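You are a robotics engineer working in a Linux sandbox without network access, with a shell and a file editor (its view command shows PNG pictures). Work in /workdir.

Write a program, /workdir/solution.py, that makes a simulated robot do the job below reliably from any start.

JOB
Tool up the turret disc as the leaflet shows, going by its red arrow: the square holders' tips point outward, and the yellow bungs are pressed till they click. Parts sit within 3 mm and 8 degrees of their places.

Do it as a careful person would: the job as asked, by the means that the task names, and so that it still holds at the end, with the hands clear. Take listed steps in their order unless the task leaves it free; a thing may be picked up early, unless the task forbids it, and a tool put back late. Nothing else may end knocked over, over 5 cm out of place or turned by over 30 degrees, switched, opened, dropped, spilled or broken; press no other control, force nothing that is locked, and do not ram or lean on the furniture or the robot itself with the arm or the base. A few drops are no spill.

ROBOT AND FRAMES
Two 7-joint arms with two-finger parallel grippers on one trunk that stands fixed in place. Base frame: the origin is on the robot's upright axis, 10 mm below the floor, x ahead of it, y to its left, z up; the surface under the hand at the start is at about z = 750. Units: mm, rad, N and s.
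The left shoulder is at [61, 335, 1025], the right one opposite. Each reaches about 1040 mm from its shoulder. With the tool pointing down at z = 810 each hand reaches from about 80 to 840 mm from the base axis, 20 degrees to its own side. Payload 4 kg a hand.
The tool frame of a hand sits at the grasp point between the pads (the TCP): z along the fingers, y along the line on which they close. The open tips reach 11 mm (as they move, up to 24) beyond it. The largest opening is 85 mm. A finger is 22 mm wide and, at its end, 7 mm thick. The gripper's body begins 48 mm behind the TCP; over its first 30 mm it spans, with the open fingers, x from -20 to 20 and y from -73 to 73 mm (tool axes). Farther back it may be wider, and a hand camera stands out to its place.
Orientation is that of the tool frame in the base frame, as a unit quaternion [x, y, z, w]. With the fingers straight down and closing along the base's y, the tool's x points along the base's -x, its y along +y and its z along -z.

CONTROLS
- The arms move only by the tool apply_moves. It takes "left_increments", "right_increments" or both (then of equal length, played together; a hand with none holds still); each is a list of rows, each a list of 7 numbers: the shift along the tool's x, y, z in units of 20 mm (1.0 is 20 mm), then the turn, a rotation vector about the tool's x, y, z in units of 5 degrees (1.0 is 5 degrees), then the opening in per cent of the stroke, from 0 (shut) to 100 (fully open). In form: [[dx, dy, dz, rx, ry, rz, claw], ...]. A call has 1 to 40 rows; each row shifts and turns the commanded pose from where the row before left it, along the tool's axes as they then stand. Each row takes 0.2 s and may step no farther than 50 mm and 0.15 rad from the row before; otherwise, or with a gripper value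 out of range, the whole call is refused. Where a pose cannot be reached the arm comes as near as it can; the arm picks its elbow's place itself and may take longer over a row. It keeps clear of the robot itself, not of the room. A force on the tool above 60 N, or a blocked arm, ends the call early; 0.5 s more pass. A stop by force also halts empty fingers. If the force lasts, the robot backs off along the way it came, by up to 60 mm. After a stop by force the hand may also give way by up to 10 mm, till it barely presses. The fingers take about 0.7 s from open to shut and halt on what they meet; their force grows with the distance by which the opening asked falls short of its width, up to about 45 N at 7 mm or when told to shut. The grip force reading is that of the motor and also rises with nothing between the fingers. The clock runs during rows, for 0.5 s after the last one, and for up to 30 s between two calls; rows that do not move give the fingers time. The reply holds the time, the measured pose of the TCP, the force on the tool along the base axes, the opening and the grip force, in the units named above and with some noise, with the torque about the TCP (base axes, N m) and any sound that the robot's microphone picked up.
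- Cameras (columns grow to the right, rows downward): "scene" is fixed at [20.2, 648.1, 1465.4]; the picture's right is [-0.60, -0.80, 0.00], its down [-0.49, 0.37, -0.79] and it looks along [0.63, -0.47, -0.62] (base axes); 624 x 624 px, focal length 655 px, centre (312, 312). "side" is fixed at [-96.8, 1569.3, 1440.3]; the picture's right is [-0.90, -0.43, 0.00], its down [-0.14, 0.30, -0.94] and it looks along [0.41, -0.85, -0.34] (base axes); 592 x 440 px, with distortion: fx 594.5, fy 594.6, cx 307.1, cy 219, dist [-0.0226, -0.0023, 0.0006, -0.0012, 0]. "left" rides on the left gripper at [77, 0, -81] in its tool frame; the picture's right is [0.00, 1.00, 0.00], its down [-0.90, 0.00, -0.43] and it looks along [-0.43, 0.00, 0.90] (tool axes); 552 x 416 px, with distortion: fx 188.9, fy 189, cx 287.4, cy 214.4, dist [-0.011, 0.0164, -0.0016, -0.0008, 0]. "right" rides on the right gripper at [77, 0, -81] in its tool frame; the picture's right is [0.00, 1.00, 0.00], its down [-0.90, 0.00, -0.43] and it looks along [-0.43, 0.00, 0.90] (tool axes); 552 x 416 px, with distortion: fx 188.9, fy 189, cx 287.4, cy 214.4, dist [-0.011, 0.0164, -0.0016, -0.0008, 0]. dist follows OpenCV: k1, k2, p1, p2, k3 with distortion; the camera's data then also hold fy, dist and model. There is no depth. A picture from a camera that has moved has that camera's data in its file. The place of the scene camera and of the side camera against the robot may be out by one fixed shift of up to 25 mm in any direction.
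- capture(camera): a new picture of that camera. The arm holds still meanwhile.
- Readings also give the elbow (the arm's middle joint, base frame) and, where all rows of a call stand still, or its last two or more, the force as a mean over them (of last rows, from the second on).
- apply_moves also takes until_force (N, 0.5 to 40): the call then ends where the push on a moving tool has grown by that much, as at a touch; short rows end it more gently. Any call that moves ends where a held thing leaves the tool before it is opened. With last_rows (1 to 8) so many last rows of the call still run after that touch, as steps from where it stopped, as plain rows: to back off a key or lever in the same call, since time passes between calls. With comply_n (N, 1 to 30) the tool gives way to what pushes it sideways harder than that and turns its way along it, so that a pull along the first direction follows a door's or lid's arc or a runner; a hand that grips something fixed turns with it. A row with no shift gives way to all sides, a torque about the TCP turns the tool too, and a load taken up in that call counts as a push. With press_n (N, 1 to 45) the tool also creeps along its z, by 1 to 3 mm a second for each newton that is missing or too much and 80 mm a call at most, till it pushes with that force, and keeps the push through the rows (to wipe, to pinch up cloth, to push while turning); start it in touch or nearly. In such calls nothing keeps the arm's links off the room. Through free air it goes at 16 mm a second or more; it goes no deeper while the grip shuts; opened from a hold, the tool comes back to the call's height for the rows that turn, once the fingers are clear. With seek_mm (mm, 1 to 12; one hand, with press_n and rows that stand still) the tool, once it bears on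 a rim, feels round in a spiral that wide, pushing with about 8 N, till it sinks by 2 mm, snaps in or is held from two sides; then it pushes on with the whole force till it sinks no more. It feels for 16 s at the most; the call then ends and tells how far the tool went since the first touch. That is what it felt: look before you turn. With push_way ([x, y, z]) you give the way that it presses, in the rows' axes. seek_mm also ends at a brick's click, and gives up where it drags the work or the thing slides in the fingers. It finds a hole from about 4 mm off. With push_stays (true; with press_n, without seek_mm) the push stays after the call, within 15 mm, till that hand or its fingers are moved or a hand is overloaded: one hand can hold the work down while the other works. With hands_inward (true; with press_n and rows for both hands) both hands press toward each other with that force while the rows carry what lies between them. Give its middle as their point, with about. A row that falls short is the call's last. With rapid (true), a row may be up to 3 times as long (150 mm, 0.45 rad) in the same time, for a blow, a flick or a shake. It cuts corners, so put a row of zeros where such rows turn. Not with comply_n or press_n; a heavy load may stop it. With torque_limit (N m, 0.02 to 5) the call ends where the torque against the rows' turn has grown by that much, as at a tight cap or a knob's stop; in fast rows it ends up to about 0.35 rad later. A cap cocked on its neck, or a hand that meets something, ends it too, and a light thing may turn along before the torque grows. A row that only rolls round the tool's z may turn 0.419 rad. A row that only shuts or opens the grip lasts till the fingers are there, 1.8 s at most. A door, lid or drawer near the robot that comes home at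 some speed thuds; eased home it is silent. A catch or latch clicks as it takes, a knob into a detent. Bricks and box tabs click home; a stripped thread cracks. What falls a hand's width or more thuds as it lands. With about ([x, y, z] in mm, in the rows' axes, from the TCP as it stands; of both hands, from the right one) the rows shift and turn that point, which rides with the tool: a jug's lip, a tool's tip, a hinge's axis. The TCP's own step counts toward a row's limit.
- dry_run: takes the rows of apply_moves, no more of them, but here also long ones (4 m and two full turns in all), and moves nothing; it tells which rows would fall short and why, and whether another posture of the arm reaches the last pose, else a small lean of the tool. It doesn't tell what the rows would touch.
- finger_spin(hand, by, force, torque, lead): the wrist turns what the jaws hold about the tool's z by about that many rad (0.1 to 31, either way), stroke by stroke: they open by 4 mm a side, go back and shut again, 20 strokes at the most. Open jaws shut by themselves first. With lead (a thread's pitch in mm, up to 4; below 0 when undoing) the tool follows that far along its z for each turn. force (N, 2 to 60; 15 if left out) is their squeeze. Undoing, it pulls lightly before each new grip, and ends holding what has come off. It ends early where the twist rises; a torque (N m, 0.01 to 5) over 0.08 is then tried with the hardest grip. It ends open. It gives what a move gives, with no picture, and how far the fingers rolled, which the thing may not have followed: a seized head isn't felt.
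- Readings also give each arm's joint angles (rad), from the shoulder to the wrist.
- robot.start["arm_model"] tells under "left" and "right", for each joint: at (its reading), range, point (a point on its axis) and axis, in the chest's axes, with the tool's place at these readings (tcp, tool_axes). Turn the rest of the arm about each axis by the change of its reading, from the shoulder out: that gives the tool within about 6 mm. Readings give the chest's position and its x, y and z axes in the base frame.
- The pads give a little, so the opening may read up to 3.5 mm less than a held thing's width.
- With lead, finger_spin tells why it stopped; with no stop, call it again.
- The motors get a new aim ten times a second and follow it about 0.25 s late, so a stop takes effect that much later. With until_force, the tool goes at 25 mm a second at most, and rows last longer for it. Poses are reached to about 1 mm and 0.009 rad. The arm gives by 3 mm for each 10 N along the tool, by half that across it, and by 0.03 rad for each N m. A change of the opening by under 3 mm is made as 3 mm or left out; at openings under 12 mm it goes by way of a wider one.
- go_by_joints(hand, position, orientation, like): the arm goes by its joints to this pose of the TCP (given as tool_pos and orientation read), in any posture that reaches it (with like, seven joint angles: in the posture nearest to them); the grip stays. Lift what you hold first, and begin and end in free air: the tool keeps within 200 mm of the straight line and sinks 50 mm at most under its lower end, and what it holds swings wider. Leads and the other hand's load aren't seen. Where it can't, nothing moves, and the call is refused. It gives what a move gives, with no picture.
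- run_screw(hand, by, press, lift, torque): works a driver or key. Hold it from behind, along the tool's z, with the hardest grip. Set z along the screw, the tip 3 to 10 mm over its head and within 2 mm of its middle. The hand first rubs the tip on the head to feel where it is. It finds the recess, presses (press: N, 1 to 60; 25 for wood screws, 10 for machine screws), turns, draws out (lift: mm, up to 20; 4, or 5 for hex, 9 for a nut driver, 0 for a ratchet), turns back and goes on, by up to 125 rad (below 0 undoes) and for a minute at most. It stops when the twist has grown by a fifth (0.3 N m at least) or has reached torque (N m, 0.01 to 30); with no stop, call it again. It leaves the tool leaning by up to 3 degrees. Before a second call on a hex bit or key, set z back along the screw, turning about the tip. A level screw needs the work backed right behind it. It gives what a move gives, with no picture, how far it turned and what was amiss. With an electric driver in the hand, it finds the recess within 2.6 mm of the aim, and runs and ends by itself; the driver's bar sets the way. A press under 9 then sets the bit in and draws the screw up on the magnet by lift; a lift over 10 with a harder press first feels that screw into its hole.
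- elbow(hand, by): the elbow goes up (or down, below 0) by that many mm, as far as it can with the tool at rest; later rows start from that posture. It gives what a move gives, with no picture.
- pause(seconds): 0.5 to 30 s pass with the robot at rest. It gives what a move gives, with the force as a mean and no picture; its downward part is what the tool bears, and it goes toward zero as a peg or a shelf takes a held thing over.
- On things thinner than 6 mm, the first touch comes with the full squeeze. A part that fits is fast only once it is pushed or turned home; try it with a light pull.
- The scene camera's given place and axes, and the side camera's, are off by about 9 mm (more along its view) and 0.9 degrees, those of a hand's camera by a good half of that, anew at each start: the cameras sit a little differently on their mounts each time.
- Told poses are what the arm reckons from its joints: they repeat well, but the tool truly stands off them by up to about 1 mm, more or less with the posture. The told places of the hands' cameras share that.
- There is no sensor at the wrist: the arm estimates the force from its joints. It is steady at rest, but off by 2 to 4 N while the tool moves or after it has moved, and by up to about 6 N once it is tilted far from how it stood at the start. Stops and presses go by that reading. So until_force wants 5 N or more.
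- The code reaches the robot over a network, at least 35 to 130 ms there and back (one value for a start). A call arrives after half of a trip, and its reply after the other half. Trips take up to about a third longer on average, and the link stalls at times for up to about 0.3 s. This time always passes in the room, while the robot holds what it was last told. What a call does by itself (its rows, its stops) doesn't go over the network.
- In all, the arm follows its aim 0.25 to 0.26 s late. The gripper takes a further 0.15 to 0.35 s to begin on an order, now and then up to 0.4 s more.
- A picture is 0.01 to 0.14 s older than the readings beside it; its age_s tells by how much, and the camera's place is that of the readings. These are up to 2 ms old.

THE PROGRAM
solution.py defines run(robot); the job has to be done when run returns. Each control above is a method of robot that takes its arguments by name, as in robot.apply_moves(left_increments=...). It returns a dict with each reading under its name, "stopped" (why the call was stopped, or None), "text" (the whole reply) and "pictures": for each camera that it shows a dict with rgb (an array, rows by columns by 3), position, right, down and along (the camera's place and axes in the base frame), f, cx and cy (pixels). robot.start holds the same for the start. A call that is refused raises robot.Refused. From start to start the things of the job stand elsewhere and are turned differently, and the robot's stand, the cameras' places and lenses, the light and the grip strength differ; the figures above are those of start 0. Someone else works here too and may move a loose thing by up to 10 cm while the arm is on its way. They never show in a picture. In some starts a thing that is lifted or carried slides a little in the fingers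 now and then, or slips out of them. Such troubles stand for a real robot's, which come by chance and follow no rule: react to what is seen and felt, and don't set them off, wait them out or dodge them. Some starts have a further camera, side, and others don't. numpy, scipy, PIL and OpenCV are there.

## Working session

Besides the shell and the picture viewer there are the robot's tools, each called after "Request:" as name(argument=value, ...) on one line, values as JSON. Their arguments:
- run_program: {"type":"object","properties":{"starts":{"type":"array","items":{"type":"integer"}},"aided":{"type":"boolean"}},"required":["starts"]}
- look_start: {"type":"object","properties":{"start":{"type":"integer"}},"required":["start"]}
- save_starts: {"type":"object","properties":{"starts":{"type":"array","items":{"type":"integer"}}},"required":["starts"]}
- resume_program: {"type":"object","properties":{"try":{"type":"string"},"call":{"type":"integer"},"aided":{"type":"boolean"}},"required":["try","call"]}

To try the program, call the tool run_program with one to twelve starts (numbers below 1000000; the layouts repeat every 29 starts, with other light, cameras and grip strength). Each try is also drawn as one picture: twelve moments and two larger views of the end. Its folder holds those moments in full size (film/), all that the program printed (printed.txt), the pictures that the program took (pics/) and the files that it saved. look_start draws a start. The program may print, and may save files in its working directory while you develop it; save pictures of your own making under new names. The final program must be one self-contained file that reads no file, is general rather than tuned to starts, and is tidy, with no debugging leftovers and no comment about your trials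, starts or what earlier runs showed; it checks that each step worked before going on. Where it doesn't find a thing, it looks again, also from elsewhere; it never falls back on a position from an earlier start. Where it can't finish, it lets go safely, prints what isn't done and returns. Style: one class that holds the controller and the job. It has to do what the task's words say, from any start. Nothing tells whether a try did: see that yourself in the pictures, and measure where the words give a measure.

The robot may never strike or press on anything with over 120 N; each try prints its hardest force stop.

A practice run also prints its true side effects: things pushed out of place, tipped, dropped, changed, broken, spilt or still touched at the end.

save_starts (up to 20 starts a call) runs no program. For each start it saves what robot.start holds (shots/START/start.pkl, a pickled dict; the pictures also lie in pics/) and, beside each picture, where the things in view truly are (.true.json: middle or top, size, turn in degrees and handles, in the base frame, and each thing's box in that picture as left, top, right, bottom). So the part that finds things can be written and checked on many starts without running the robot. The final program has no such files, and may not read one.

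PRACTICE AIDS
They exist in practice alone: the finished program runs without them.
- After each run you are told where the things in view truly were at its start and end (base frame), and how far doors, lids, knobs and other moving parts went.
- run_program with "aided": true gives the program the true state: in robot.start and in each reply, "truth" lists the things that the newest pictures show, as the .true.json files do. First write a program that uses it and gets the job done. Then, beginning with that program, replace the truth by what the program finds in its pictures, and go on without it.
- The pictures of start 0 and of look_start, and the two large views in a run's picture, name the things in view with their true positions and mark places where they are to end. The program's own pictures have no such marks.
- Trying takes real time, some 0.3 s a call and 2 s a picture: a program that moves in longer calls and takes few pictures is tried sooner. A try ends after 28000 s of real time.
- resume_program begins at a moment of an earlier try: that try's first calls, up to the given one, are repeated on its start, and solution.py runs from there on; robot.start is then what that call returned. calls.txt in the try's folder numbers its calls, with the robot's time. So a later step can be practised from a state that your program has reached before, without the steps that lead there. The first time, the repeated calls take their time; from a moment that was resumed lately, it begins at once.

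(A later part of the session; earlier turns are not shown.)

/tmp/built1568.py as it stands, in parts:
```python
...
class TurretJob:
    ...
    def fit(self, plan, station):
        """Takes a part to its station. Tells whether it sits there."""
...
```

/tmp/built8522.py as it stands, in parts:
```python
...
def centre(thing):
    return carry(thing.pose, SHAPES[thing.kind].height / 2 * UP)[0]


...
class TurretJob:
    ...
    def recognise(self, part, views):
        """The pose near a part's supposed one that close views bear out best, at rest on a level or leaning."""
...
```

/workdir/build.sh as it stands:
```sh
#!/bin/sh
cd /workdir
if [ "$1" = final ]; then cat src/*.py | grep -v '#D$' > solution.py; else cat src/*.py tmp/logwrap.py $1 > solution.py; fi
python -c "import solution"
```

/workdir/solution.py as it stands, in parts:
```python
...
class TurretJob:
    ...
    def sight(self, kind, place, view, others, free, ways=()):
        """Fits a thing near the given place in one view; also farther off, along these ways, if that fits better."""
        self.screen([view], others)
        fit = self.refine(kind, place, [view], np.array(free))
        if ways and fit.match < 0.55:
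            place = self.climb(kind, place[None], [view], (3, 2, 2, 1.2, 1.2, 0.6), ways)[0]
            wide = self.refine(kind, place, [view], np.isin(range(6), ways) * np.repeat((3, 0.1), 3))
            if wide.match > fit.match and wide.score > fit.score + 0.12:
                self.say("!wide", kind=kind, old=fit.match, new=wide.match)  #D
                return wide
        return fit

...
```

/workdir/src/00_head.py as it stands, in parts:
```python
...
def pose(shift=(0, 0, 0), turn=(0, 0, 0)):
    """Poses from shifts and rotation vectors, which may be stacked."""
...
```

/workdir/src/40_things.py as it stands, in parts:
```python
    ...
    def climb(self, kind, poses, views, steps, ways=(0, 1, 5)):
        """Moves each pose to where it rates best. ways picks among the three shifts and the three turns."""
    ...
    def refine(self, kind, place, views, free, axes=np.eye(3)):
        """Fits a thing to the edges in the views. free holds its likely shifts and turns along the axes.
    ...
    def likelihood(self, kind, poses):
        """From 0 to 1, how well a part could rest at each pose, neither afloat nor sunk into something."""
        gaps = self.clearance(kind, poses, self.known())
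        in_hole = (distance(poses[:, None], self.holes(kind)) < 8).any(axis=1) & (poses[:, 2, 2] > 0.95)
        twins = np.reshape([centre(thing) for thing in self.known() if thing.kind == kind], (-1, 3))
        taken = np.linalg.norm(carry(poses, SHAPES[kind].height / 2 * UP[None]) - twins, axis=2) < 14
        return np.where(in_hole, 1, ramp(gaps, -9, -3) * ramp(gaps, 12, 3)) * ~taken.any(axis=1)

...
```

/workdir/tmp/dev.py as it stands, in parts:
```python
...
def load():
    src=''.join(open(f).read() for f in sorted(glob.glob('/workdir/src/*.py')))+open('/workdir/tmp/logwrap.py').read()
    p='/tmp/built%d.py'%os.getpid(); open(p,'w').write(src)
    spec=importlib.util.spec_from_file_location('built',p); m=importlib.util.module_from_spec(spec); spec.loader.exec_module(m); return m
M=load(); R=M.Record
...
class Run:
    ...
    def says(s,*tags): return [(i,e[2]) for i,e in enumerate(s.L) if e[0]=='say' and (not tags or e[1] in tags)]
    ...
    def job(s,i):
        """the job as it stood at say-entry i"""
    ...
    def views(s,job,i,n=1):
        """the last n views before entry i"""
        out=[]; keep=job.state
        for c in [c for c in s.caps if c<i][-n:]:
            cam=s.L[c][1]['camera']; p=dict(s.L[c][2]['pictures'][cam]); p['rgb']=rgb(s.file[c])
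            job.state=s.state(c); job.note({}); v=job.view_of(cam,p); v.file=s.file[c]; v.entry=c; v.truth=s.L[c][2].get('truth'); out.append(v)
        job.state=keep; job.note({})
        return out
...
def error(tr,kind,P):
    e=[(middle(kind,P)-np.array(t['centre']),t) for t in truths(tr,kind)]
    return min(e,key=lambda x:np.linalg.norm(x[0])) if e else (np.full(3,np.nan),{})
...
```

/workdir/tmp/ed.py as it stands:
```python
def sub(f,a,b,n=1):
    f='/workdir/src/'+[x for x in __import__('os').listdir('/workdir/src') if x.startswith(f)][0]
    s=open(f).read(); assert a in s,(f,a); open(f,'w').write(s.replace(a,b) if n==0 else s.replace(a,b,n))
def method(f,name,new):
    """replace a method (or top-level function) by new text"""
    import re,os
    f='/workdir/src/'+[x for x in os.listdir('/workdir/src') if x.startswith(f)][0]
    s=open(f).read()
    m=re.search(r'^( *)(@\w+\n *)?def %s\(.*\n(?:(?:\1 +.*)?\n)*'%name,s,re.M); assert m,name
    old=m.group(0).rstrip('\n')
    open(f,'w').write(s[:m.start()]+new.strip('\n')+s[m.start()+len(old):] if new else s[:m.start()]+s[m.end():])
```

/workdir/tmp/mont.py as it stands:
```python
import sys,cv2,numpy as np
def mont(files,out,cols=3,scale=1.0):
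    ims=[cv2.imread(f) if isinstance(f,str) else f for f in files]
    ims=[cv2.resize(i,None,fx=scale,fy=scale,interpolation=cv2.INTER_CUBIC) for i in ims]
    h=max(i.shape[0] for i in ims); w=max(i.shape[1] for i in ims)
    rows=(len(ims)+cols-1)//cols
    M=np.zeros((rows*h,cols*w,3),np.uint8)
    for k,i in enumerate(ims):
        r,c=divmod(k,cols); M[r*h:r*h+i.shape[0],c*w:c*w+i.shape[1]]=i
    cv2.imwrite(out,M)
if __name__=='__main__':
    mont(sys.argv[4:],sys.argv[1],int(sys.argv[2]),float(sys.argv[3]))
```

View /workdir/tmp/a.png

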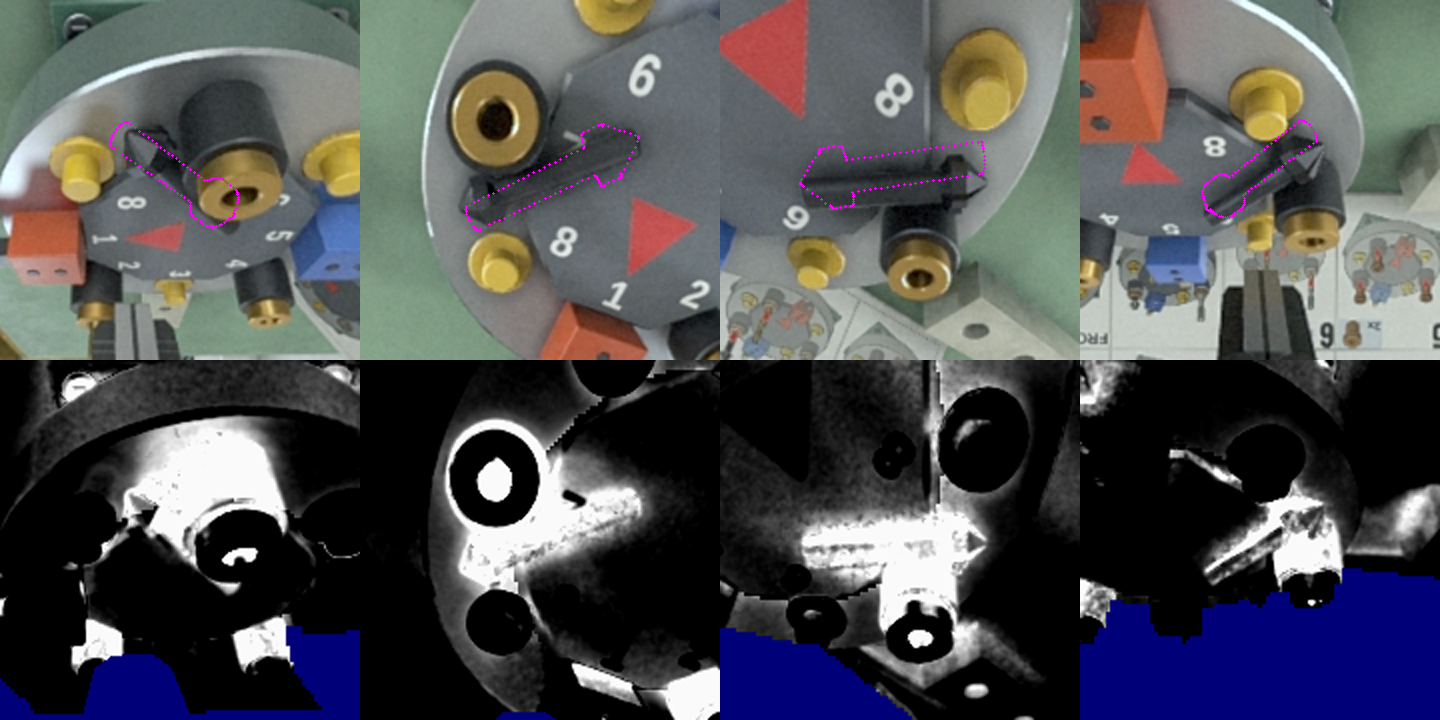

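```bash
cd /workdir/tmp && cat > w13.py <<'E'
from dev import *
r=Run('024_start56'); i,kw=r.says('inspect')[10]; job=r.job(i); vs=r.views(job,i,4); th=job.recognise(kw['part'],vs); k=th.kind
def show(n,P):
    f=job.refine(k,P,vs,np.array([3,3,3,.2,.2,.2])); print(n,M.centre(R(kind=k,pose=P)),'->',M.centre(f),'tilt %.0f'%np.degrees(np.arccos(f.pose[2,2])),'%.2f+%.2f seen %.1f lik %.2f'%(f.score,f.match,f.seen,job.likelihood(k,f.pose[None])[0])); return f
m=M.centre(th); F=M.pose(m,np.pi*M.UP)@M.pose(-m)@th.pose
f=show('flip',F); f=show('again',f.pose)
show('climb',job.climb(k,F[None],vs,M.FREE_CLIMB,range(6))[0]); show('climb2',job.climb(k,F[None],vs,(3,2,1),range(6))[0]); show('self',job.climb(k,th.pose[None],vs,M.FREE_CLIMB,range(6))[0])
for az in (160,165,170,175):
    T=M.pose((715,11,823),np.radians(az)*M.UP)@M.pose(turn=(0,np.radians(97),0))@M.pose(-37*M.UP); show('true%d'%az,T)
E
python w13.py
```

```text
flip [713.21   6.75 818.01] -> [713.22   7.04 818.34] tilt 85 0.15+0.38 seen 4.3 lik 1.00
again [713.22   7.04 818.34] -> [713.08   8.2  818.38] tilt 88 0.20+0.39 seen 4.3 lik 1.00
climb [715.74   8.62 812.  ] -> [715.11   7.37 813.8 ] tilt 92 0.28+0.31 seen 3.2 lik 0.38
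climb2 [714.23   8.03 810.55] -> [715.4    6.95 812.95] tilt 91 0.26+0.32 seen 3.0 lik 0.31
self [718.26   3.9  809.41] -> [718.94   2.9  807.  ] tilt 47 0.24+0.36 seen 2.1 lik 0.00
true160 [715.  11. 823.] -> [717.11  11.85 821.59] tilt 93 0.01+0.28 seen 4.7 lik 1.00
true165 [715.  11. 823.] -> [714.64  11.28 821.92] tilt 95 0.02+0.20 seen 4.7 lik 1.00
true170 [715.  11. 823.] -> [714.41  11.2  822.15] tilt 95 -0.00+0.21 seen 4.8 lik 1.00
true175 [715.  11. 823.] -> [714.48  11.03 821.  ] tilt 97 0.04+0.26 seen 4.4 lik 1.00
```

```bash
cd /workdir/tmp && sed -i "s|glob.glob('/workdir/src/\*.py')|glob.glob(os.environ.get('SRC','/workdir/src')+'/*.py')|" dev.py && grep -c SRC dev.py && SRC=/workdir/tmp/src_ctx7 python i1.py '022_*' '023_*' '024_*' '029_*' > i1_before.txt 2>&1; python i1.py '022_*' '023_*' '024_*' '029_*' > i1_after.txt 2>&1; echo done
```

```text
1
Still running in the background as job /tmp/bash_jobs.1000/80c1de7ce127 (pid 8697).
```

```bash
cd /workdir/tmp && cut -c1-200 i1_before.txt; echo; diff i1_before.txt i1_after.txt | grep '^>' | cut -c1-200
```

```text
time 2.482299871708391
blue holder T [1.   1.24 1.24 1.27 1.27 1.28 1.31 1.31 1.31 1.32 1.34 1.36 1.37 1.38 1.4  1.41 1.47 1.49 1.5 ] F [0.3]
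bung T [1.26 1.39 1.49 1.5  1.51 1.52 1.53 1.57 1.57 1.59 1.6  1.6  1.66 1.66 1.69 1.7 ] F [0.   0.   0.23 1.62]
countersink T [0.84 0.86 0.87 0.88 0.89 0.91 0.94 0.96 0.98 1.01 1.05 1.1  1.14 1.16 1.17 1.18 1.29 1.29 1.3  1.42] F [0.51 0.52 0.52 0.53 0.54 0.54]
drill T [1.3  1.35 1.37 1.43 1.47 1.53 1.57 1.67 1.72] F []
reamer T [0.68 0.87 0.93 1.07 1.22 1.23 1.23 1.26 1.27 1.31 1.34 1.4  1.45 1.47] F [0.92]
red holder T [1.03 1.09 1.15 1.16 1.2  1.24 1.28 1.28 1.37 1.42] F []
round holder T [0.79 0.87 0.9  0.91 0.97 1.03 1.06 1.1  1.15 1.19 1.23 1.24 1.28 1.33 1.34 1.36 1.42 1.56] F [0.27 0.28 0.29 1.02 1.19 1.39]
sleeve T [1.22 1.23 1.25 1.27 1.28 1.3  1.32 1.34 1.35 1.37 1.41 1.41 1.45 1.47 1.5  1.51 1.55 1.58 1.59 1.6  1.63 1.65 1.67 1.68 1.73] F []
W round holder 0.48 022_start58:1 0.24+0.25 e=8 tilt 67/81
T round holder 0.79 022_start63:0 0.26+0.53 e=1 tilt 89/89
T reamer 0.68 023_start66:5 0.35+0.57 e=1 tilt 0/0
F round holder 1.39 023_start75:2 0.62+0.77 e=nan tilt 180/None
F bung 1.62 024_start41:0 0.88+0.79 e=nan tilt 179/None
W drill 1.64 024_start41:9 0.86+0.78 e=4 tilt 90/90
W drill 1.56 024_start41:10 0.84+0.71 e=4 tilt 90/90
W drill 1.35 024_start41:11 0.72+0.63 e=4 tilt 90/90
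W drill 1.46 024_start41:12 0.77+0.69 e=1 tilt 0/179
T countersink 0.84 024_start41:19 0.19+0.65 e=0 tilt 84/84
W countersink 0.42 024_start56:10 0.12+0.30 e=28 tilt 84/97
F reamer 0.92 024_start56:11 0.55+0.38 e=549 tilt 154/0
F round holder 1.19 024_start79:2 0.48+0.72 e=nan tilt 180/None
F round holder 1.02 024_start79:3 0.57+0.45 e=nan tilt 90/None
W countersink 0.49 024_start79:17 0.23+0.27 e=15 tilt 84/85
W blue holder 1.35 024_start82:0 0.65+0.70 e=23 tilt 180/180

> time 2.74883952448445
> bung T [1.26 1.39 1.49 1.5  1.51 1.52 1.53 1.57 1.57 1.59 1.6  1.6  1.66 1.66 1.69 1.7 ] F [0.   0.   0.38 1.62]
> countersink T [0.84 0.86 0.87 0.88 0.89 0.91 0.96 0.98 1.01 1.05 1.1  1.12 1.14 1.16 1.17 1.18 1.29 1.29 1.3  1.42] F [0.45 0.51 0.53 0.53 0.54 0.54]
> round holder T [0.76 0.83 0.9  0.91 0.97 1.03 1.06 1.07 1.1  1.15 1.17 1.24 1.24 1.28 1.33 1.34 1.36 1.43 1.56] F [0.28 0.31 0.32 1.02 1.19 1.39]
> T round holder 0.76 022_start58:1 0.31+0.45 e=1 tilt 77/81
> T round holder 0.83 022_start63:0 0.29+0.53 e=1 tilt 90/89
> W countersink 0.54 024_start56:10 0.19+0.35 e=8 tilt 84/97
```

```bash
cd /workdir && ./build.sh && diff -r src tmp/src_ctx7 | grep '^<' | cut -c1-150
```

```text
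< COLOURS = ("bench", "white", "steel", "gleam", "black", "soot", "hole", *HUES)
<         errors = [10, 10, 10, 0.05] + [4] * 3 + [0.01] * 3 + [0.00015] * 7
<             hub = disc > self.disc[2, 3] + 0.5
<             zones = cv2.dilate(np.uint8(np.dstack([mottled, view.cover > 0, disc > 0, hub, others > disc])), None)
<             mottled, covered, on_disc, on_hub, on_others = np.moveaxis(zones, 2, 0)
<             view.tints[on_hub, COLOURS.index("black")] = view.tints[on_hub, COLOURS.index("soot")]
<                   ramp(light, -0.45, -1.15) * np.maximum(dull, ramp(light, -0.9, -1.3)), ramp(light, -0.9, -1.8)]
<             # A bung on its head looks much like an upright one, but seldom stays so.
<             fit.level, fit.rank = level, fit.merit + 0.12 * level - 0.17 * (kind == "bung" and fit.pose[2, 2] < -0.95)
<         if ways and fit.match < 0.65:
<             if wide.match > fit.match and wide.match + wide.score > fit.match + fit.score + 0.15:
```

Request:
run_program(starts=[324,325,326,327,328,329,330,331], aided=true)

```text
start 324: the program ran to its end; ended at 592 s after 260 calls; force stops 0; side effects: none; picture: runs/030_start324/film.png
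truly, at the start (base frame, mm): roughing holder middle [542.0, 175.0, 775.0], turned -179.0 degrees; finishing holder middle [438.0, 171.0, 767.0], turned -68.0 degrees; round holder middle [565.0, 285.0, 768.0], turned -32.0 degrees; reducing sleeve middle [557.0, -334.0, 755.0], turned -65.0 degrees; coated drill middle [702.0, -236.0, 792.0], turned -92.0 degrees; round holder middle [645.0, 260.0, 776.0], turned -91.0 degrees; reducing sleeve middle [622.0, -363.0, 755.0], turned -30.0 degrees; countersink middle [758.0, -156.0, 775.0], turned 86.0 degrees; round holder middle [643.0, 190.0, 776.0], turned -91.0 degrees; reducing sleeve middle [599.0, -473.0, 755.0], turned -9.0 degrees; reamer middle [698.0, -346.0, 798.0], turned -92.0 degrees; station bung middle [453.0, -66.0, 751.0], turned -104.0 degrees; station bung middle [495.0, -254.0, 751.0], turned -136.0 degrees; station bung middle [440.0, -352.0, 751.0], turned -36.0 degrees; short nylon block middle [554.0, 140.0, 757.0], turned -89.0 degrees; long nylon block middle [645.0, 260.0, 757.0], turned -91.0 degrees
truly, at the end (base frame, mm): roughing holder middle [535.0, -49.0, 803.0], turned -179.0 degrees; finishing holder middle [718.0, -46.0, 803.0], turned 1.0 degrees; round holder middle [625.0, 33.0, 804.0], turned -61.0 degrees; reducing sleeve middle [571.0, -105.0, 827.0], turned -37.0 degrees; coated drill middle [572.0, -105.0, 857.0], turned -69.0 degrees; round holder middle [571.0, -105.0, 804.0], turned -132.0 degrees; reducing sleeve middle [625.0, 33.0, 827.0], turned 36.0 degrees; countersink middle [685.0, -103.0, 845.0], turned 81.0 degrees; round holder middle [684.0, -103.0, 804.0], turned -157.0 degrees; reducing sleeve middle [685.0, -103.0, 827.0], turned 31.0 degrees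; reamer middle [625.0, 33.0, 863.0], turned -59.0 degrees; station bung middle [682.0, 11.0, 807.0], turned -100.0 degrees; station bung middle [628.0, -128.0, 808.0], turned -59.0 degrees; station bung middle [569.0, 8.0, 807.0], turned 3.0 degrees
!seek t=289 c127 kind=red holder off=-0.8 -0.1 0.1 clicked=False stop=): it sank and be
!wide t=459 c206 kind=drill old=0.56 new=0.63
!seek t=483 c215 kind=drill off=-3.1 -1.4 -5.0 clicked=False stop=): it sank and be
!end t=592 c260

start 325: the program ran to its end; ended at 736 s after 312 calls; force stops 0; side effects: none; picture: runs/030_start325/film.png
truly, at the start (base frame, mm): roughing holder middle [377.0, 405.0, 780.0], turned -149.0 degrees; finishing holder middle [413.0, 345.0, 780.0], turned -149.0 degrees; round holder middle [545.0, 675.0, 773.0], turned 144.0 degrees; reducing sleeve middle [584.0, 91.0, 760.0], turned -16.0 degrees; coated drill middle [857.0, 137.0, 797.0], turned -83.0 degrees; round holder middle [429.0, 516.0, 773.0], turned -5.0 degrees; reducing sleeve middle [689.0, 139.0, 760.0], turned -172.0 degrees; countersink middle [695.0, 42.0, 780.0], turned -107.0 degrees; round holder middle [466.0, 282.0, 773.0], turned -147.0 degrees; reducing sleeve middle [525.0, 146.0, 760.0], turned -112.0 degrees; reamer middle [871.0, 28.0, 803.0], turned -83.0 degrees; station bung middle [605.0, -9.0, 756.0], turned 76.0 degrees; station bung middle [743.0, -119.0, 756.0], turned 23.0 degrees; station bung middle [661.0, -85.0, 756.0], turned -31.0 degrees; short nylon block middle [405.0, 381.0, 762.0], turned -59.0 degrees; long nylon block middle [527.0, 532.0, 762.0], turned -59.0 degrees
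truly, at the end (base frame, mm): roughing holder middle [536.0, 215.0, 808.0], turned -148.0 degrees; finishing holder middle [692.0, 311.0, 808.0], turned 31.0 degrees; round holder middle [572.0, 331.0, 809.0], turned 104.0 degrees; reducing sleeve middle [595.0, 185.0, 832.0], turned 0.0 degrees; coated drill middle [595.0, 185.0, 862.0], turned -90.0 degrees; round holder middle [692.0, 244.0, 809.0], turned -78.0 degrees; reducing sleeve middle [692.0, 244.0, 832.0], turned -137.0 degrees; countersink middle [692.0, 244.0, 850.0], turned -91.0 degrees; round holder middle [595.0, 185.0, 809.0], turned -154.0 degrees; reducing sleeve middle [572.0, 332.0, 832.0], turned -9.0 degrees; reamer middle [572.0, 332.0, 868.0], turned -94.0 degrees; station bung middle [656.0, 194.0, 812.0], turned 92.0 degrees; station bung middle [536.0, 282.0, 812.0], turned 14.0 degrees; station bung middle [633.0, 341.0, 812.0], turned -107.0 degrees; long nylon block middle [527.0, 532.0, 762.0], turned -59.0 degrees; short nylon block middle [404.0, 381.0, 762.0], turned -59.0 degrees
!joints t=0 c0 
!slid t=232 c100 kind=bung shift=-0.6 -6.1
!lost t=258 c112 kind=blue holder width=0.000 z=53.26
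!unsure t=374 c164 kind=blue holder score=0.74 match=0.75 shift=0.1 0.0 0.4 home=False
!wide t=599 c259 kind=drill old=0.62 new=0.81
!slid t=612 c264 kind=drill shift=0.8 -8.8
!wide t=651 c283 kind=reamer old=0.49 new=0.72
!end t=736 c312

start 326: the program ran to its end; ended at 542 s after 243 calls; force stops 0; side effects: none; picture: runs/030_start326/film.png
truly, at the start (base frame, mm): roughing holder middle [598.0, -285.0, 770.0], turned 142.0 degrees; finishing holder middle [516.0, -173.0, 778.0], turned 122.0 degrees; round holder middle [928.0, -223.0, 771.0], turned 81.0 degrees; reducing sleeve middle [335.0, -791.0, 758.0], turned -3.0 degrees; coated drill middle [493.0, -678.0, 795.0], turned -150.0 degrees; round holder middle [795.0, -321.0, 771.0], turned -170.0 degrees; reducing sleeve middle [236.0, -594.0, 758.0], turned 168.0 degrees; countersink middle [127.0, -638.0, 778.0], turned 65.0 degrees; round holder middle [666.0, -348.0, 779.0], turned -131.0 degrees; reducing sleeve middle [628.0, -554.0, 758.0], turned -22.0 degrees; reamer middle [398.0, -732.0, 801.0], turned -150.0 degrees; station bung middle [361.0, -546.0, 754.0], turned -104.0 degrees; station bung middle [306.0, -608.0, 754.0], turned -30.0 degrees; station bung middle [306.0, -503.0, 754.0], turned -133.0 degrees; drill block middle [446.0, -705.0, 756.0], turned -150.0 degrees; short nylon block middle [552.0, -165.0, 760.0], turned -148.0 degrees
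truly, at the end (base frame, mm): roughing holder middle [428.0, -396.0, 806.0], turned 140.0 degrees; finishing holder middle [568.0, -513.0, 806.0], turned -40.0 degrees; round holder middle [549.0, -393.0, 807.0], turned -33.0 degrees; reducing sleeve middle [549.0, -393.0, 830.0], turned 49.0 degrees; coated drill middle [419.0, -462.0, 860.0], turned -144.0 degrees; round holder middle [505.0, -534.0, 807.0], turned -171.0 degrees; reducing sleeve middle [419.0, -462.0, 830.0], turned -164.0 degrees; countersink middle [505.0, -535.0, 848.0], turned 122.0 degrees; round holder middle [419.0, -462.0, 807.0], turned -88.0 degrees; reducing sleeve middle [505.0, -535.0, 830.0], turned -29.0 degrees; reamer middle [549.0, -393.0, 866.0], turned -103.0 degrees; station bung middle [491.0, -375.0, 810.0], turned -18.0 degrees; station bung middle [447.0, -516.0, 810.0], turned 1.0 degrees; station bung middle [578.0, -448.0, 810.0], turned -100.0 degrees; drill block middle [445.0, -704.0, 756.0], turned -150.0 degrees
!wide t=466 c216 kind=reamer old=0.18 new=0.44
!end t=542 c243

start 327: the program ran to its end; ended at 696 s after 281 calls; force stops 0; side effects: none; picture: runs/030_start327/film.png
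truly, at the start (base frame, mm): roughing holder middle [635.0, 311.0, 763.0], turned 94.0 degrees; finishing holder middle [573.0, 101.0, 771.0], turned 148.0 degrees; round holder middle [778.0, 246.0, 764.0], turned 63.0 degrees; reducing sleeve middle [777.0, -137.0, 751.0], turned -155.0 degrees; coated drill middle [620.0, -343.0, 789.0], turned -114.0 degrees; round holder middle [710.0, 113.0, 764.0], turned -147.0 degrees; reducing sleeve middle [546.0, -266.0, 751.0], turned -163.0 degrees; countersink middle [511.0, -125.0, 771.0], turned 166.0 degrees; round holder middle [815.0, -52.0, 772.0], turned -88.0 degrees; reducing sleeve middle [696.0, -292.0, 751.0], turned 0.0 degrees; reamer middle [576.0, -444.0, 794.0], turned -114.0 degrees; station bung middle [493.0, -206.0, 748.0], turned -1.0 degrees; station bung middle [623.0, -238.0, 748.0], turned 127.0 degrees; station bung middle [446.0, -338.0, 748.0], turned 147.0 degrees; drill block middle [598.0, -393.0, 749.0], turned -114.0 degrees; short nylon block middle [601.0, 125.0, 753.0], turned -122.0 degrees
truly, at the end (base frame, mm): roughing holder middle [572.0, -69.0, 799.0], turned 167.0 degrees; finishing holder middle [750.0, -110.0, 799.0], turned -13.0 degrees; round holder middle [679.0, -12.0, 800.0], turned 34.0 degrees; reducing sleeve middle [679.0, -12.0, 823.0], turned -114.0 degrees; coated drill middle [594.0, -132.0, 854.0], turned -89.0 degrees; round holder middle [594.0, -132.0, 800.0], turned 175.0 degrees; reducing sleeve middle [703.0, -158.0, 823.0], turned -149.0 degrees; countersink middle [703.0, -158.0, 841.0], turned 153.0 degrees; round holder middle [703.0, -158.0, 800.0], turned -70.0 degrees; reducing sleeve middle [594.0, -132.0, 823.0], turned 14.0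 degrees; reamer middle [679.0, -12.0, 859.0], turned -67.0 degrees; station bung middle [643.0, -168.0, 804.0], turned 61.0 degrees; station bung middle [730.0, -47.0, 805.0], turned 90.0 degrees; station bung middle [619.0, -22.0, 804.0], turned 177.0 degrees; drill block middle [598.0, -393.0, 749.0], turned -114.0 degrees
!aside t=251 c107 kind=sleeve later=inf
!end t=696 c281

start 328: the program ran to its end; ended at 582 s after 257 calls; force stops 0; side effects: none; picture: runs/030_start328/film.png
truly, at the start (base frame, mm): roughing holder middle [614.0, -97.0, 782.0], turned 166.0 degrees; finishing holder middle [598.0, -165.0, 782.0], turned 166.0 degrees; round holder middle [716.0, 18.0, 775.0], turned 40.0 degrees; reducing sleeve middle [485.0, -479.0, 762.0], turned -110.0 degrees; coated drill middle [569.0, -572.0, 799.0], turned -112.0 degrees; round holder middle [874.0, -259.0, 775.0], turned -45.0 degrees; reducing sleeve middle [403.0, -497.0, 762.0], turned -137.0 degrees; countersink middle [304.0, -719.0, 782.0], turned 79.0 degrees; round holder middle [779.0, -265.0, 775.0], turned -127.0 degrees; reducing sleeve middle [698.0, -416.0, 762.0], turned 150.0 degrees; reamer middle [528.0, -674.0, 805.0], turned -112.0 degrees; station bung middle [351.0, -352.0, 758.0], turned -25.0 degrees; station bung middle [297.0, -556.0, 758.0], turned 153.0 degrees; station bung middle [395.0, -598.0, 758.0], turned -124.0 degrees; short nylon block middle [617.0, -133.0, 764.0], turned -104.0 degrees; drill block middle [549.0, -623.0, 760.0], turned -112.0 degrees
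truly, at the end (base frame, mm): roughing holder middle [482.0, -288.0, 810.0], turned 148.0 degrees; finishing holder middle [637.0, -384.0, 810.0], turned -32.0 degrees; round holder middle [577.0, -414.0, 811.0], turned 23.0 degrees; reducing sleeve middle [578.0, -414.0, 834.0], turned -87.0 degrees; coated drill middle [481.0, -355.0, 864.0], turned -93.0 degrees; round holder middle [601.0, -268.0, 811.0], turned -23.0 degrees; reducing sleeve middle [481.0, -355.0, 834.0], turned -111.0 degrees; countersink middle [577.0, -414.0, 852.0], turned 138.0 degrees; round holder middle [481.0, -355.0, 811.0], turned -88.0 degrees; reducing sleeve middle [601.0, -268.0, 834.0], turned -179.0 degrees; reamer middle [601.0, -268.0, 870.0], turned -58.0 degrees; station bung middle [637.0, -318.0, 814.0], turned -7.0 degrees; station bung middle [541.0, -259.0, 815.0], turned -57.0 degrees; station bung middle [517.0, -404.0, 814.0], turned -27.0 degrees; drill block middle [549.0, -623.0, 760.0], turned -112.0 degrees
!end t=582 c257

start 329: the program ran to its end; ended at 674 s after 270 calls; force stops 0; side effects: none; picture: runs/030_start329/film.png
truly, at the start (base frame, mm): roughing holder middle [523.0, 118.0, 777.0], turned -102.0 degrees; finishing holder middle [445.0, 124.0, 777.0], turned -139.0 degrees; round holder middle [641.0, 413.0, 778.0], turned -60.0 degrees; reducing sleeve middle [628.0, -306.0, 765.0], turned -108.0 degrees; coated drill middle [765.0, -122.0, 803.0], turned -102.0 degrees; round holder middle [743.0, 227.0, 786.0], turned -89.0 degrees; reducing sleeve middle [547.0, -242.0, 765.0], turned 100.0 degrees; countersink middle [784.0, 98.0, 785.0], turned -171.0 degrees; round holder middle [641.0, 156.0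, 778.0], turned -95.0 degrees; reducing sleeve middle [610.0, -158.0, 765.0], turned 128.0 degrees; reamer middle [742.0, -229.0, 808.0], turned -102.0 degrees; station bung middle [449.0, -123.0, 762.0], turned 25.0 degrees; station bung middle [419.0, -247.0, 762.0], turned 68.0 degrees; station bung middle [443.0, -318.0, 762.0], turned 8.0 degrees; short nylon block middle [524.0, 248.0, 814.0], turned 120.0 degrees
truly, at the end (base frame, mm): roughing holder middle [532.0, -1.0, 813.0], turned -179.0 degrees; finishing holder middle [714.0, 2.0, 813.0], turned 1.0 degrees; round holder middle [567.0, -57.0, 814.0], turned -115.0 degrees; reducing sleeve middle [680.0, -55.0, 837.0], turned -85.0 degrees; coated drill middle [567.0, -58.0, 868.0], turned -91.0 degrees; round holder middle [680.0, -55.0, 814.0], turned -152.0 degrees; reducing sleeve middle [567.0, -57.0, 837.0], turned 122.0 degrees; countersink middle [680.0, -55.0, 855.0], turned -178.0 degrees; round holder middle [621.0, 80.0, 814.0], turned -68.0 degrees; reducing sleeve middle [621.0, 80.0, 837.0], turned 133.0 degrees; reamer middle [621.0, 81.0, 873.0], turned -73.0 degrees; station bung middle [624.0, -80.0, 818.0], turned 91.0 degrees; station bung middle [678.0, 58.0, 818.0], turned 104.0 degrees; station bung middle [565.0, 56.0, 818.0], turned 37.0 degrees; short nylon block middle [524.0, 248.0, 814.0], turned 120.0 degrees
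!joints t=0 c0 
!wide t=328 c128 kind=red holder old=0.57 new=0.83
!end t=674 c270

start 330: the program ran to its end; ended at 556 s after 242 calls; force stops 0; side effects: none; picture: runs/030_start330/film.png
truly, at the start (base frame, mm): roughing holder middle [102.0, 630.0, 768.0], turned -17.0 degrees; finishing holder middle [308.0, 507.0, 768.0], turned -60.0 degrees; round holder middle [182.0, 811.0, 769.0], turned 112.0 degrees; reducing sleeve middle [674.0, 425.0, 756.0], turned 96.0 degrees; coated drill middle [654.0, 314.0, 794.0], turned -30.0 degrees; round holder middle [318.0, 705.0, 777.0], turned -38.0 degrees; reducing sleeve middle [787.0, 382.0, 756.0], turned -166.0 degrees; countersink middle [493.0, 338.0, 776.0], turned -80.0 degrees; round holder middle [373.0, 662.0, 777.0], turned -38.0 degrees; reducing sleeve middle [633.0, 499.0, 756.0], turned 32.0 degrees; reamer middle [750.0, 259.0, 799.0], turned -30.0 degrees; station bung middle [598.0, 413.0, 752.0], turned -12.0 degrees; station bung middle [537.0, 309.0, 752.0], turned -56.0 degrees; station bung middle [514.0, 209.0, 752.0], turned -48.0 degrees; short nylon block middle [238.0, 615.0, 758.0], turned -43.0 degrees; long nylon block middle [318.0, 705.0, 758.0], turned -38.0 degrees
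truly, at the end (base frame, mm): roughing holder middle [424.0, 448.0, 804.0], turned -133.0 degrees; finishing holder middle [549.0, 582.0, 804.0], turned 47.0 degrees; round holder middle [566.0, 518.0, 805.0], turned 1.0 degrees; reducing sleeve middle [489.0, 435.0, 828.0], turned 110.0 degrees; coated drill middle [489.0, 434.0, 859.0], turned -10.0 degrees; round holder middle [428.0, 569.0, 805.0], turned -54.0 degrees; reducing sleeve middle [428.0, 569.0, 828.0], turned -144.0 degrees; countersink middle [566.0, 518.0, 846.0], turned -65.0 degrees; round holder middle [489.0, 435.0, 805.0], turned -76.0 degrees; reducing sleeve middle [566.0, 518.0, 828.0], turned 30.0 degrees; reamer middle [428.0, 569.0, 864.0], turned 6.0 degrees; station bung middle [407.0, 512.0, 808.0], turned 18.0 degrees; station bung middle [483.0, 595.0, 808.0], turned 59.0 degrees; station bung middle [545.0, 461.0, 808.0], turned -78.0 degrees; long nylon block middle [318.0, 705.0, 758.0], turned -38.0 degrees; short nylon block middle [238.0, 615.0, 758.0], turned -43.0 degrees
!wide t=240 c105 kind=red holder old=0.55 new=0.78
!end t=556 c242

start 331: the program ran to its end; ended at 604 s after 262 calls; force stops 0; side effects: none; picture: runs/030_start331/film.png
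truly, at the start (base frame, mm): roughing holder middle [435.0, 180.0, 776.0], turned -72.0 degrees; finishing holder middle [514.0, 30.0, 776.0], turned -176.0 degrees; round holder middle [488.0, 352.0, 777.0], turned -53.0 degrees; reducing sleeve middle [569.0, -230.0, 764.0], turned 26.0 degrees; coated drill middle [799.0, -181.0, 802.0], turned -75.0 degrees; round holder middle [742.0, 261.0, 785.0], turned -85.0 degrees; reducing sleeve middle [506.0, -238.0, 764.0], turned 142.0 degrees; countersink middle [841.0, -86.0, 784.0], turned 117.0 degrees; round holder middle [637.0, 150.0, 777.0], turned -161.0 degrees; reducing sleeve middle [558.0, -140.0, 764.0], turned 102.0 degrees; reamer middle [827.0, -287.0, 807.0], turned -75.0 degrees; station bung middle [728.0, -217.0, 761.0], turned 170.0 degrees; station bung middle [548.0, -289.0, 761.0], turned -168.0 degrees; station bung middle [575.0, -414.0, 761.0], turned -52.0 degrees; short nylon block middle [521.0, 184.0, 766.0], turned -81.0 degrees; drill block middle [813.0, -234.0, 762.0], turned -75.0 degrees
truly, at the end (base frame, mm): roughing holder middle [565.0, -62.0, 812.0], turned -171.0 degrees; finishing holder middle [745.0, -32.0, 812.0], turned 10.0 degrees; round holder middle [643.0, 32.0, 813.0], turned -84.0 degrees; reducing sleeve middle [609.0, -112.0, 836.0], turned 38.0 degrees; coated drill middle [609.0, -111.0, 867.0], turned -60.0 degrees; round holder middle [720.0, -93.0, 813.0], turned -142.0 degrees; reducing sleeve middle [720.0, -93.0, 836.0], turned 158.0 degrees; countersink middle [720.0, -93.0, 854.0], turned 118.0 degrees; round holder middle [609.0, -112.0, 813.0], turned -180.0 degrees; reducing sleeve middle [643.0, 32.0, 836.0], turned 97.0 degrees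; reamer middle [643.0, 32.0, 872.0], turned -41.0 degrees; station bung middle [669.0, -126.0, 817.0], turned -171.0 degrees; station bung middle [591.0, -1.0, 818.0], turned 144.0 degrees; station bung middle [702.0, 18.0, 817.0], turned 34.0 degrees
!joints t=0 c0 
!slid t=222 c99 kind=bung shift=1.1 -4.6
!wide t=247 c109 kind=blue holder old=0.61 new=0.76
!end t=604 c262
```

```bash
cd /workdir/tmp && grep -A7 "wide.*drill" ../runs/030_start324/notes.txt | cut -c1-130; python - <<'E'
from dev import *
for d in sorted(glob.glob('/workdir/runs/030_*')):
    r=Run(d); S=r.says('sight'); tr=lambda i:r.L[[c for c in r.caps if c<i][-1]][2].get('truth')
    base=np.nanmedian([error(tr(i),kw['kind'],kw['place'])[0] for i,kw in S],axis=0)
    for i,kw in S:
        if r.L[i-1][1]=='!wide': print(r.name,kw['kind'],'expected',(error(tr(i),kw['kind'],kw['start'])[0]-base)[:2],'wide',(error(tr(i),kw['kind'],kw['place'])[0]-base)[:2])
E
cd ../runs; for g in '02[23]_*' '030_*'; do for k in bung "round holder" sleeve countersink; do grep -h "^seated.*kind=$k" $g/notes.txt | sed 's/.*match=//; s/ .*//' | sort -n | awk -v k="$g $k" '{a[NR]=$1} END{print k, NR, "min",a[1],"median",a[int(NR/2)]}'; done; done; grep -h "kind=bung" 030_*/notes.txt | grep -E "^(seated|.unsure)" | grep -c "home=True"
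```

```text
!wide t=459 c206 kind=drill old=0.56 new=0.63
sight t=459 c206 kind=drill score=0.69 match=0.63 shift=-3.0 -0.4
grip t=465 c208 width=11.60 want=11.50
hold t=470 c211 kind=drill score=0.38 match=0.53 shift=-0.0 0.1 turn=0.001
taker t=470 c211 kind=sleeve score=0.61 match=0.77 shift=0.1 -0.1
in t=475 c213 off=0.9 0.7 31.3 clicked=False
!seek t=483 c215 kind=drill off=-3.1 -1.4 -5.0 clicked=False stop=): it sank and be
seated t=488 c218 kind=drill score=0.51 match=0.54 shift=0.1 -0.1 -0.1 home=True
030_start324 drill expected [0.54 0.34] wide [-2.41 -0.03]
030_start325 drill expected [-0.69  0.04] wide [1.44 0.55]
030_start325 reamer expected [-0.69  0.03] wide [ 1.43 -0.39]
030_start326 reamer expected [0.54 2.33] wide [ 0.63 -1.13]
030_start329 red holder expected [-0.25  0.48] wide [ 0.16 -0.87]
030_start330 red holder expected [-0.59 -0.46] wide [ 1.38 -0.36]
030_start331 blue holder expected [-1.35 -0.65] wide [ 0.79 -1.15]
02[23]_* bung 72 min 0.15 median 0.73
02[23]_* round holder 70 min 0.48 median 0.71
02[23]_* sleeve 69 min 0.46 median 0.72
02[23]_* countersink 24 min 0.25 median 0.36
030_* bung 24 min 0.54 median 0.76
030_* round holder 24 min 0.65 median 0.75
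030_* sleeve 24 min 0.61 median 0.77
030_* countersink 8 min 0.36 median 0.38
24
```

```bash
cd /workdir/tmp && cp w8.pkl w8_old.pkl && python w8.py '030_*' && cat > w9.py <<'E'
import pickle,numpy as np
for f in ('w8_old.pkl','w8.pkl'):
    O=pickle.load(open(f,'rb')); j,tool,fm,fs,fe,wm,ws,we=np.array([o[3] for o in O]).T; print(len(O))
    old=(fm<.55)&(wm>fm)&(ws>fs+.12); rules={'old':old,'loose':(fm<.65)&(wm>fm)&(ws+wm>fs+fm+.15)}
    for t in (.25,.3): rules['gain%s'%t]=old|(fm<.55)&(wm>fm+t)
    for n,u in rules.items():
        m,e=np.where(u,wm,fm),np.where(u,we,fe); ok=m>np.where(tool,.3,.45)
        print('%-9s'%n,'taken unperturbed',(u&(j==0)).sum(),' | '.join('n%d rej %d e>1.5 %d e>3 %d'%(s.sum(),(s&~ok).sum(),(s&ok&(e>1.5)).sum(),(s&ok&(e>3)).sum()) for s in (j==0,(j>0)&(tool==0),(j>0)&(tool==1))))
    print('narrow match median',np.median(fm[j==0]),np.percentile(fm[j==0],10))
    for o in O:
        if f=='w8.pkl' and o[3][0]==0 and o[3][2]<.65 and o[3][5]+o[3][6]>o[3][2]+o[3][3]+.15: print(o[:2],np.round(o[3][2:],2))
E
python w9.py
```

```text
1662
old       taken unperturbed 1 n554 rej 2 e>1.5 0 e>3 0 | n904 rej 210 e>1.5 80 e>3 0 | n204 rej 25 e>1.5 74 e>3 14
loose     taken unperturbed 21 n554 rej 0 e>1.5 1 e>3 0 | n904 rej 8 e>1.5 22 e>3 0 | n204 rej 0 e>1.5 63 e>3 14
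gain0.25  taken unperturbed 4 n554 rej 0 e>1.5 0 e>3 0 | n904 rej 31 e>1.5 57 e>3 0 | n204 rej 1 e>1.5 74 e>3 16
gain0.3   taken unperturbed 1 n554 rej 2 e>1.5 0 e>3 0 | n904 rej 53 e>1.5 70 e>3 0 | n204 rej 4 e>1.5 75 e>3 15
narrow match median 0.7069525057729513 0.5442469135802469
327
old       taken unperturbed 0 n109 rej 0 e>1.5 2 e>3 0 | n180 rej 40 e>1.5 11 e>3 0 | n38 rej 6 e>1.5 18 e>3 4
loose     taken unperturbed 5 n109 rej 0 e>1.5 0 e>3 0 | n180 rej 0 e>1.5 1 e>3 0 | n38 rej 0 e>1.5 10 e>3 3
gain0.25  taken unperturbed 0 n109 rej 0 e>1.5 2 e>3 0 | n180 rej 1 e>1.5 5 e>3 0 | n38 rej 2 e>1.5 14 e>3 2
gain0.3   taken unperturbed 0 n109 rej 0 e>1.5 2 e>3 0 | n180 rej 1 e>1.5 6 e>3 0 | n38 rej 2 e>1.5 17 e>3 3
narrow match median 0.7413793103448276 0.5717767350654808
('drill', '030_start325') [0.62 0.78 2.02 0.81 0.78 0.  ]
('reamer', '030_start325') [0.49 0.   2.1  0.72 0.   0.  ]
('red holder', '030_start329') [0.57 0.7  0.93 0.83 0.71 0.  ]
('red holder', '030_start330') [0.55 0.74 1.23 0.78 0.71 0.  ]
('blue holder', '030_start331') [0.61 0.63 1.31 0.76 0.69 0.  ]
```

```bash
cd /workdir/tmp && python - <<'E'
from ed import *
sub('70','if ways and fit.match < 0.65:','if ways and fit.match < 0.55:')
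sub('70','if wide.match > fit.match and wide.match + wide.score > fit.match + fit.score + 0.15:','if wide.match > fit.match + (0 if wide.score > fit.score + 0.12 else 0.3):')
import glob,re,numpy as np
for g in ('02[239]_*','030_*'):
    T=[l for f in glob.glob('/workdir/runs/'+g+'/notes.txt') for l in open(f)]
    for tag,key in (('sight','shift'),('taker','shift'),('in','off')):
        A=np.array([[float(x) for x in re.search(key+r'=(\S+) (\S+)',l).groups()] for l in T if l.startswith(tag+' ')]); n=np.hypot(*A.T)
        print(g,tag,len(n),np.percentile(n,[50,90,99]).round(2))
    print(g,'seeks',sum(l.startswith('!seek') for l in T))
E
cd .. && ./build.sh final && python tmp/lint.py | head -1; awk 'length>120' solution.py | wc -l; grep -nE "truth|open\(|say\(|Logged|#D|start [0-9]" solution.py; grep -n "^class\|print(" solution.py; tail -4 solution.py
```

```text
02[239]_* sight 429 [0.42 0.81 1.03]
02[239]_* taker 393 [0.1  0.2  0.28]
02[239]_* in 393 [0.45 0.9  1.44]
02[239]_* seeks 11
030_* sight 114 [0.54 0.9  2.92]
030_* taker 112 [0.1  0.2  0.31]
030_* in 112 [0.42 0.85 1.17]
030_* seeks 2
unused def __init__
0
346:class TurretJob:
1734:            print("Stopped:", trouble)
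1742:                print(f"Not done: the {kind} of station {station} is not in place.")


def run(robot):
    TurretJob(robot).work()
```

```bash
cd /workdir && wc -l solution.py && cp solution.py tmp/solution_final_ctx8.py && python -m pyflakes solution.py; grep -n "truth\|open(\|imwrite" solution.py | head; head -40 solution.py
```

```text
1746 solution.py
"""Tools up the turret disc as its leaflet shows. Lengths are in mm, angles in rad, poses 4 x 4."""

from collections import Counter
from contextlib import suppress
from functools import cache
from itertools import combinations, product
from types import SimpleNamespace as Record

import cv2
import numpy as np
from scipy import ndimage
from scipy.optimize import least_squares
from scipy.spatial.transform import Rotation

UP = np.array([0.0, 0.0, 1.0])
LEVEL = np.pi / 2
HANDS = ("left", "right")
# The height near which the bench is sought.
ROUGH_BENCH = 750.0

# The disc, in its own frame: origin in the middle of its top, x along the red arrow.
DISC_HEIGHT, DISC_RADIUS, STATION_RADIUS, HOLE_RADIUS = 66.0, 106.3, 80.0, 10.75
ARROW = np.array([[2.5, 16.0, 5.0], [2.5, -16.0, 5.0], [35.0, 0.0, 5.0]])

# Strong colours as hue, spread of hue and least saturation, all against the grey of the fingers.
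HUES = {"yellow": (1.29, 0.42, 0.33), "bronze": (0.68, 0.56, 0.18), "gold": (1.15, 0.45, 0.16),
        "red": (0.1, 0.75, 0.38), "blue": (-2.0, 0.65, 0.2)}
COLOURS = ("bench", "white", "steel", "gleam", "black", "soot", "hole", *HUES)

SQUARES = ("blue holder", "red holder")
TOOLS = ("drill", "countersink", "reamer")
# Where the holes lie along each block.
BLOCKS = {"drill block": (-55, 0, 55), "short block": (-35, 35), "long block": (-70, 0, 70)}

# The leaflet's panels in their order: which part goes to which station. Station 1 is at the arrow's tip.
PANELS = ([("bung", 3), ("bung", 6), ("bung", 8)],
          [("blue holder", 5), ("red holder", 1)],
          [("round holder", 2), ("round holder", 4), ("round holder", 7)],
          [("sleeve", 2), ("sleeve", 4), ("sleeve", 7)],
          [("drill", 2), ("countersink", 4), ("reamer", 7)])
python3.13: No module named pyflakes
```

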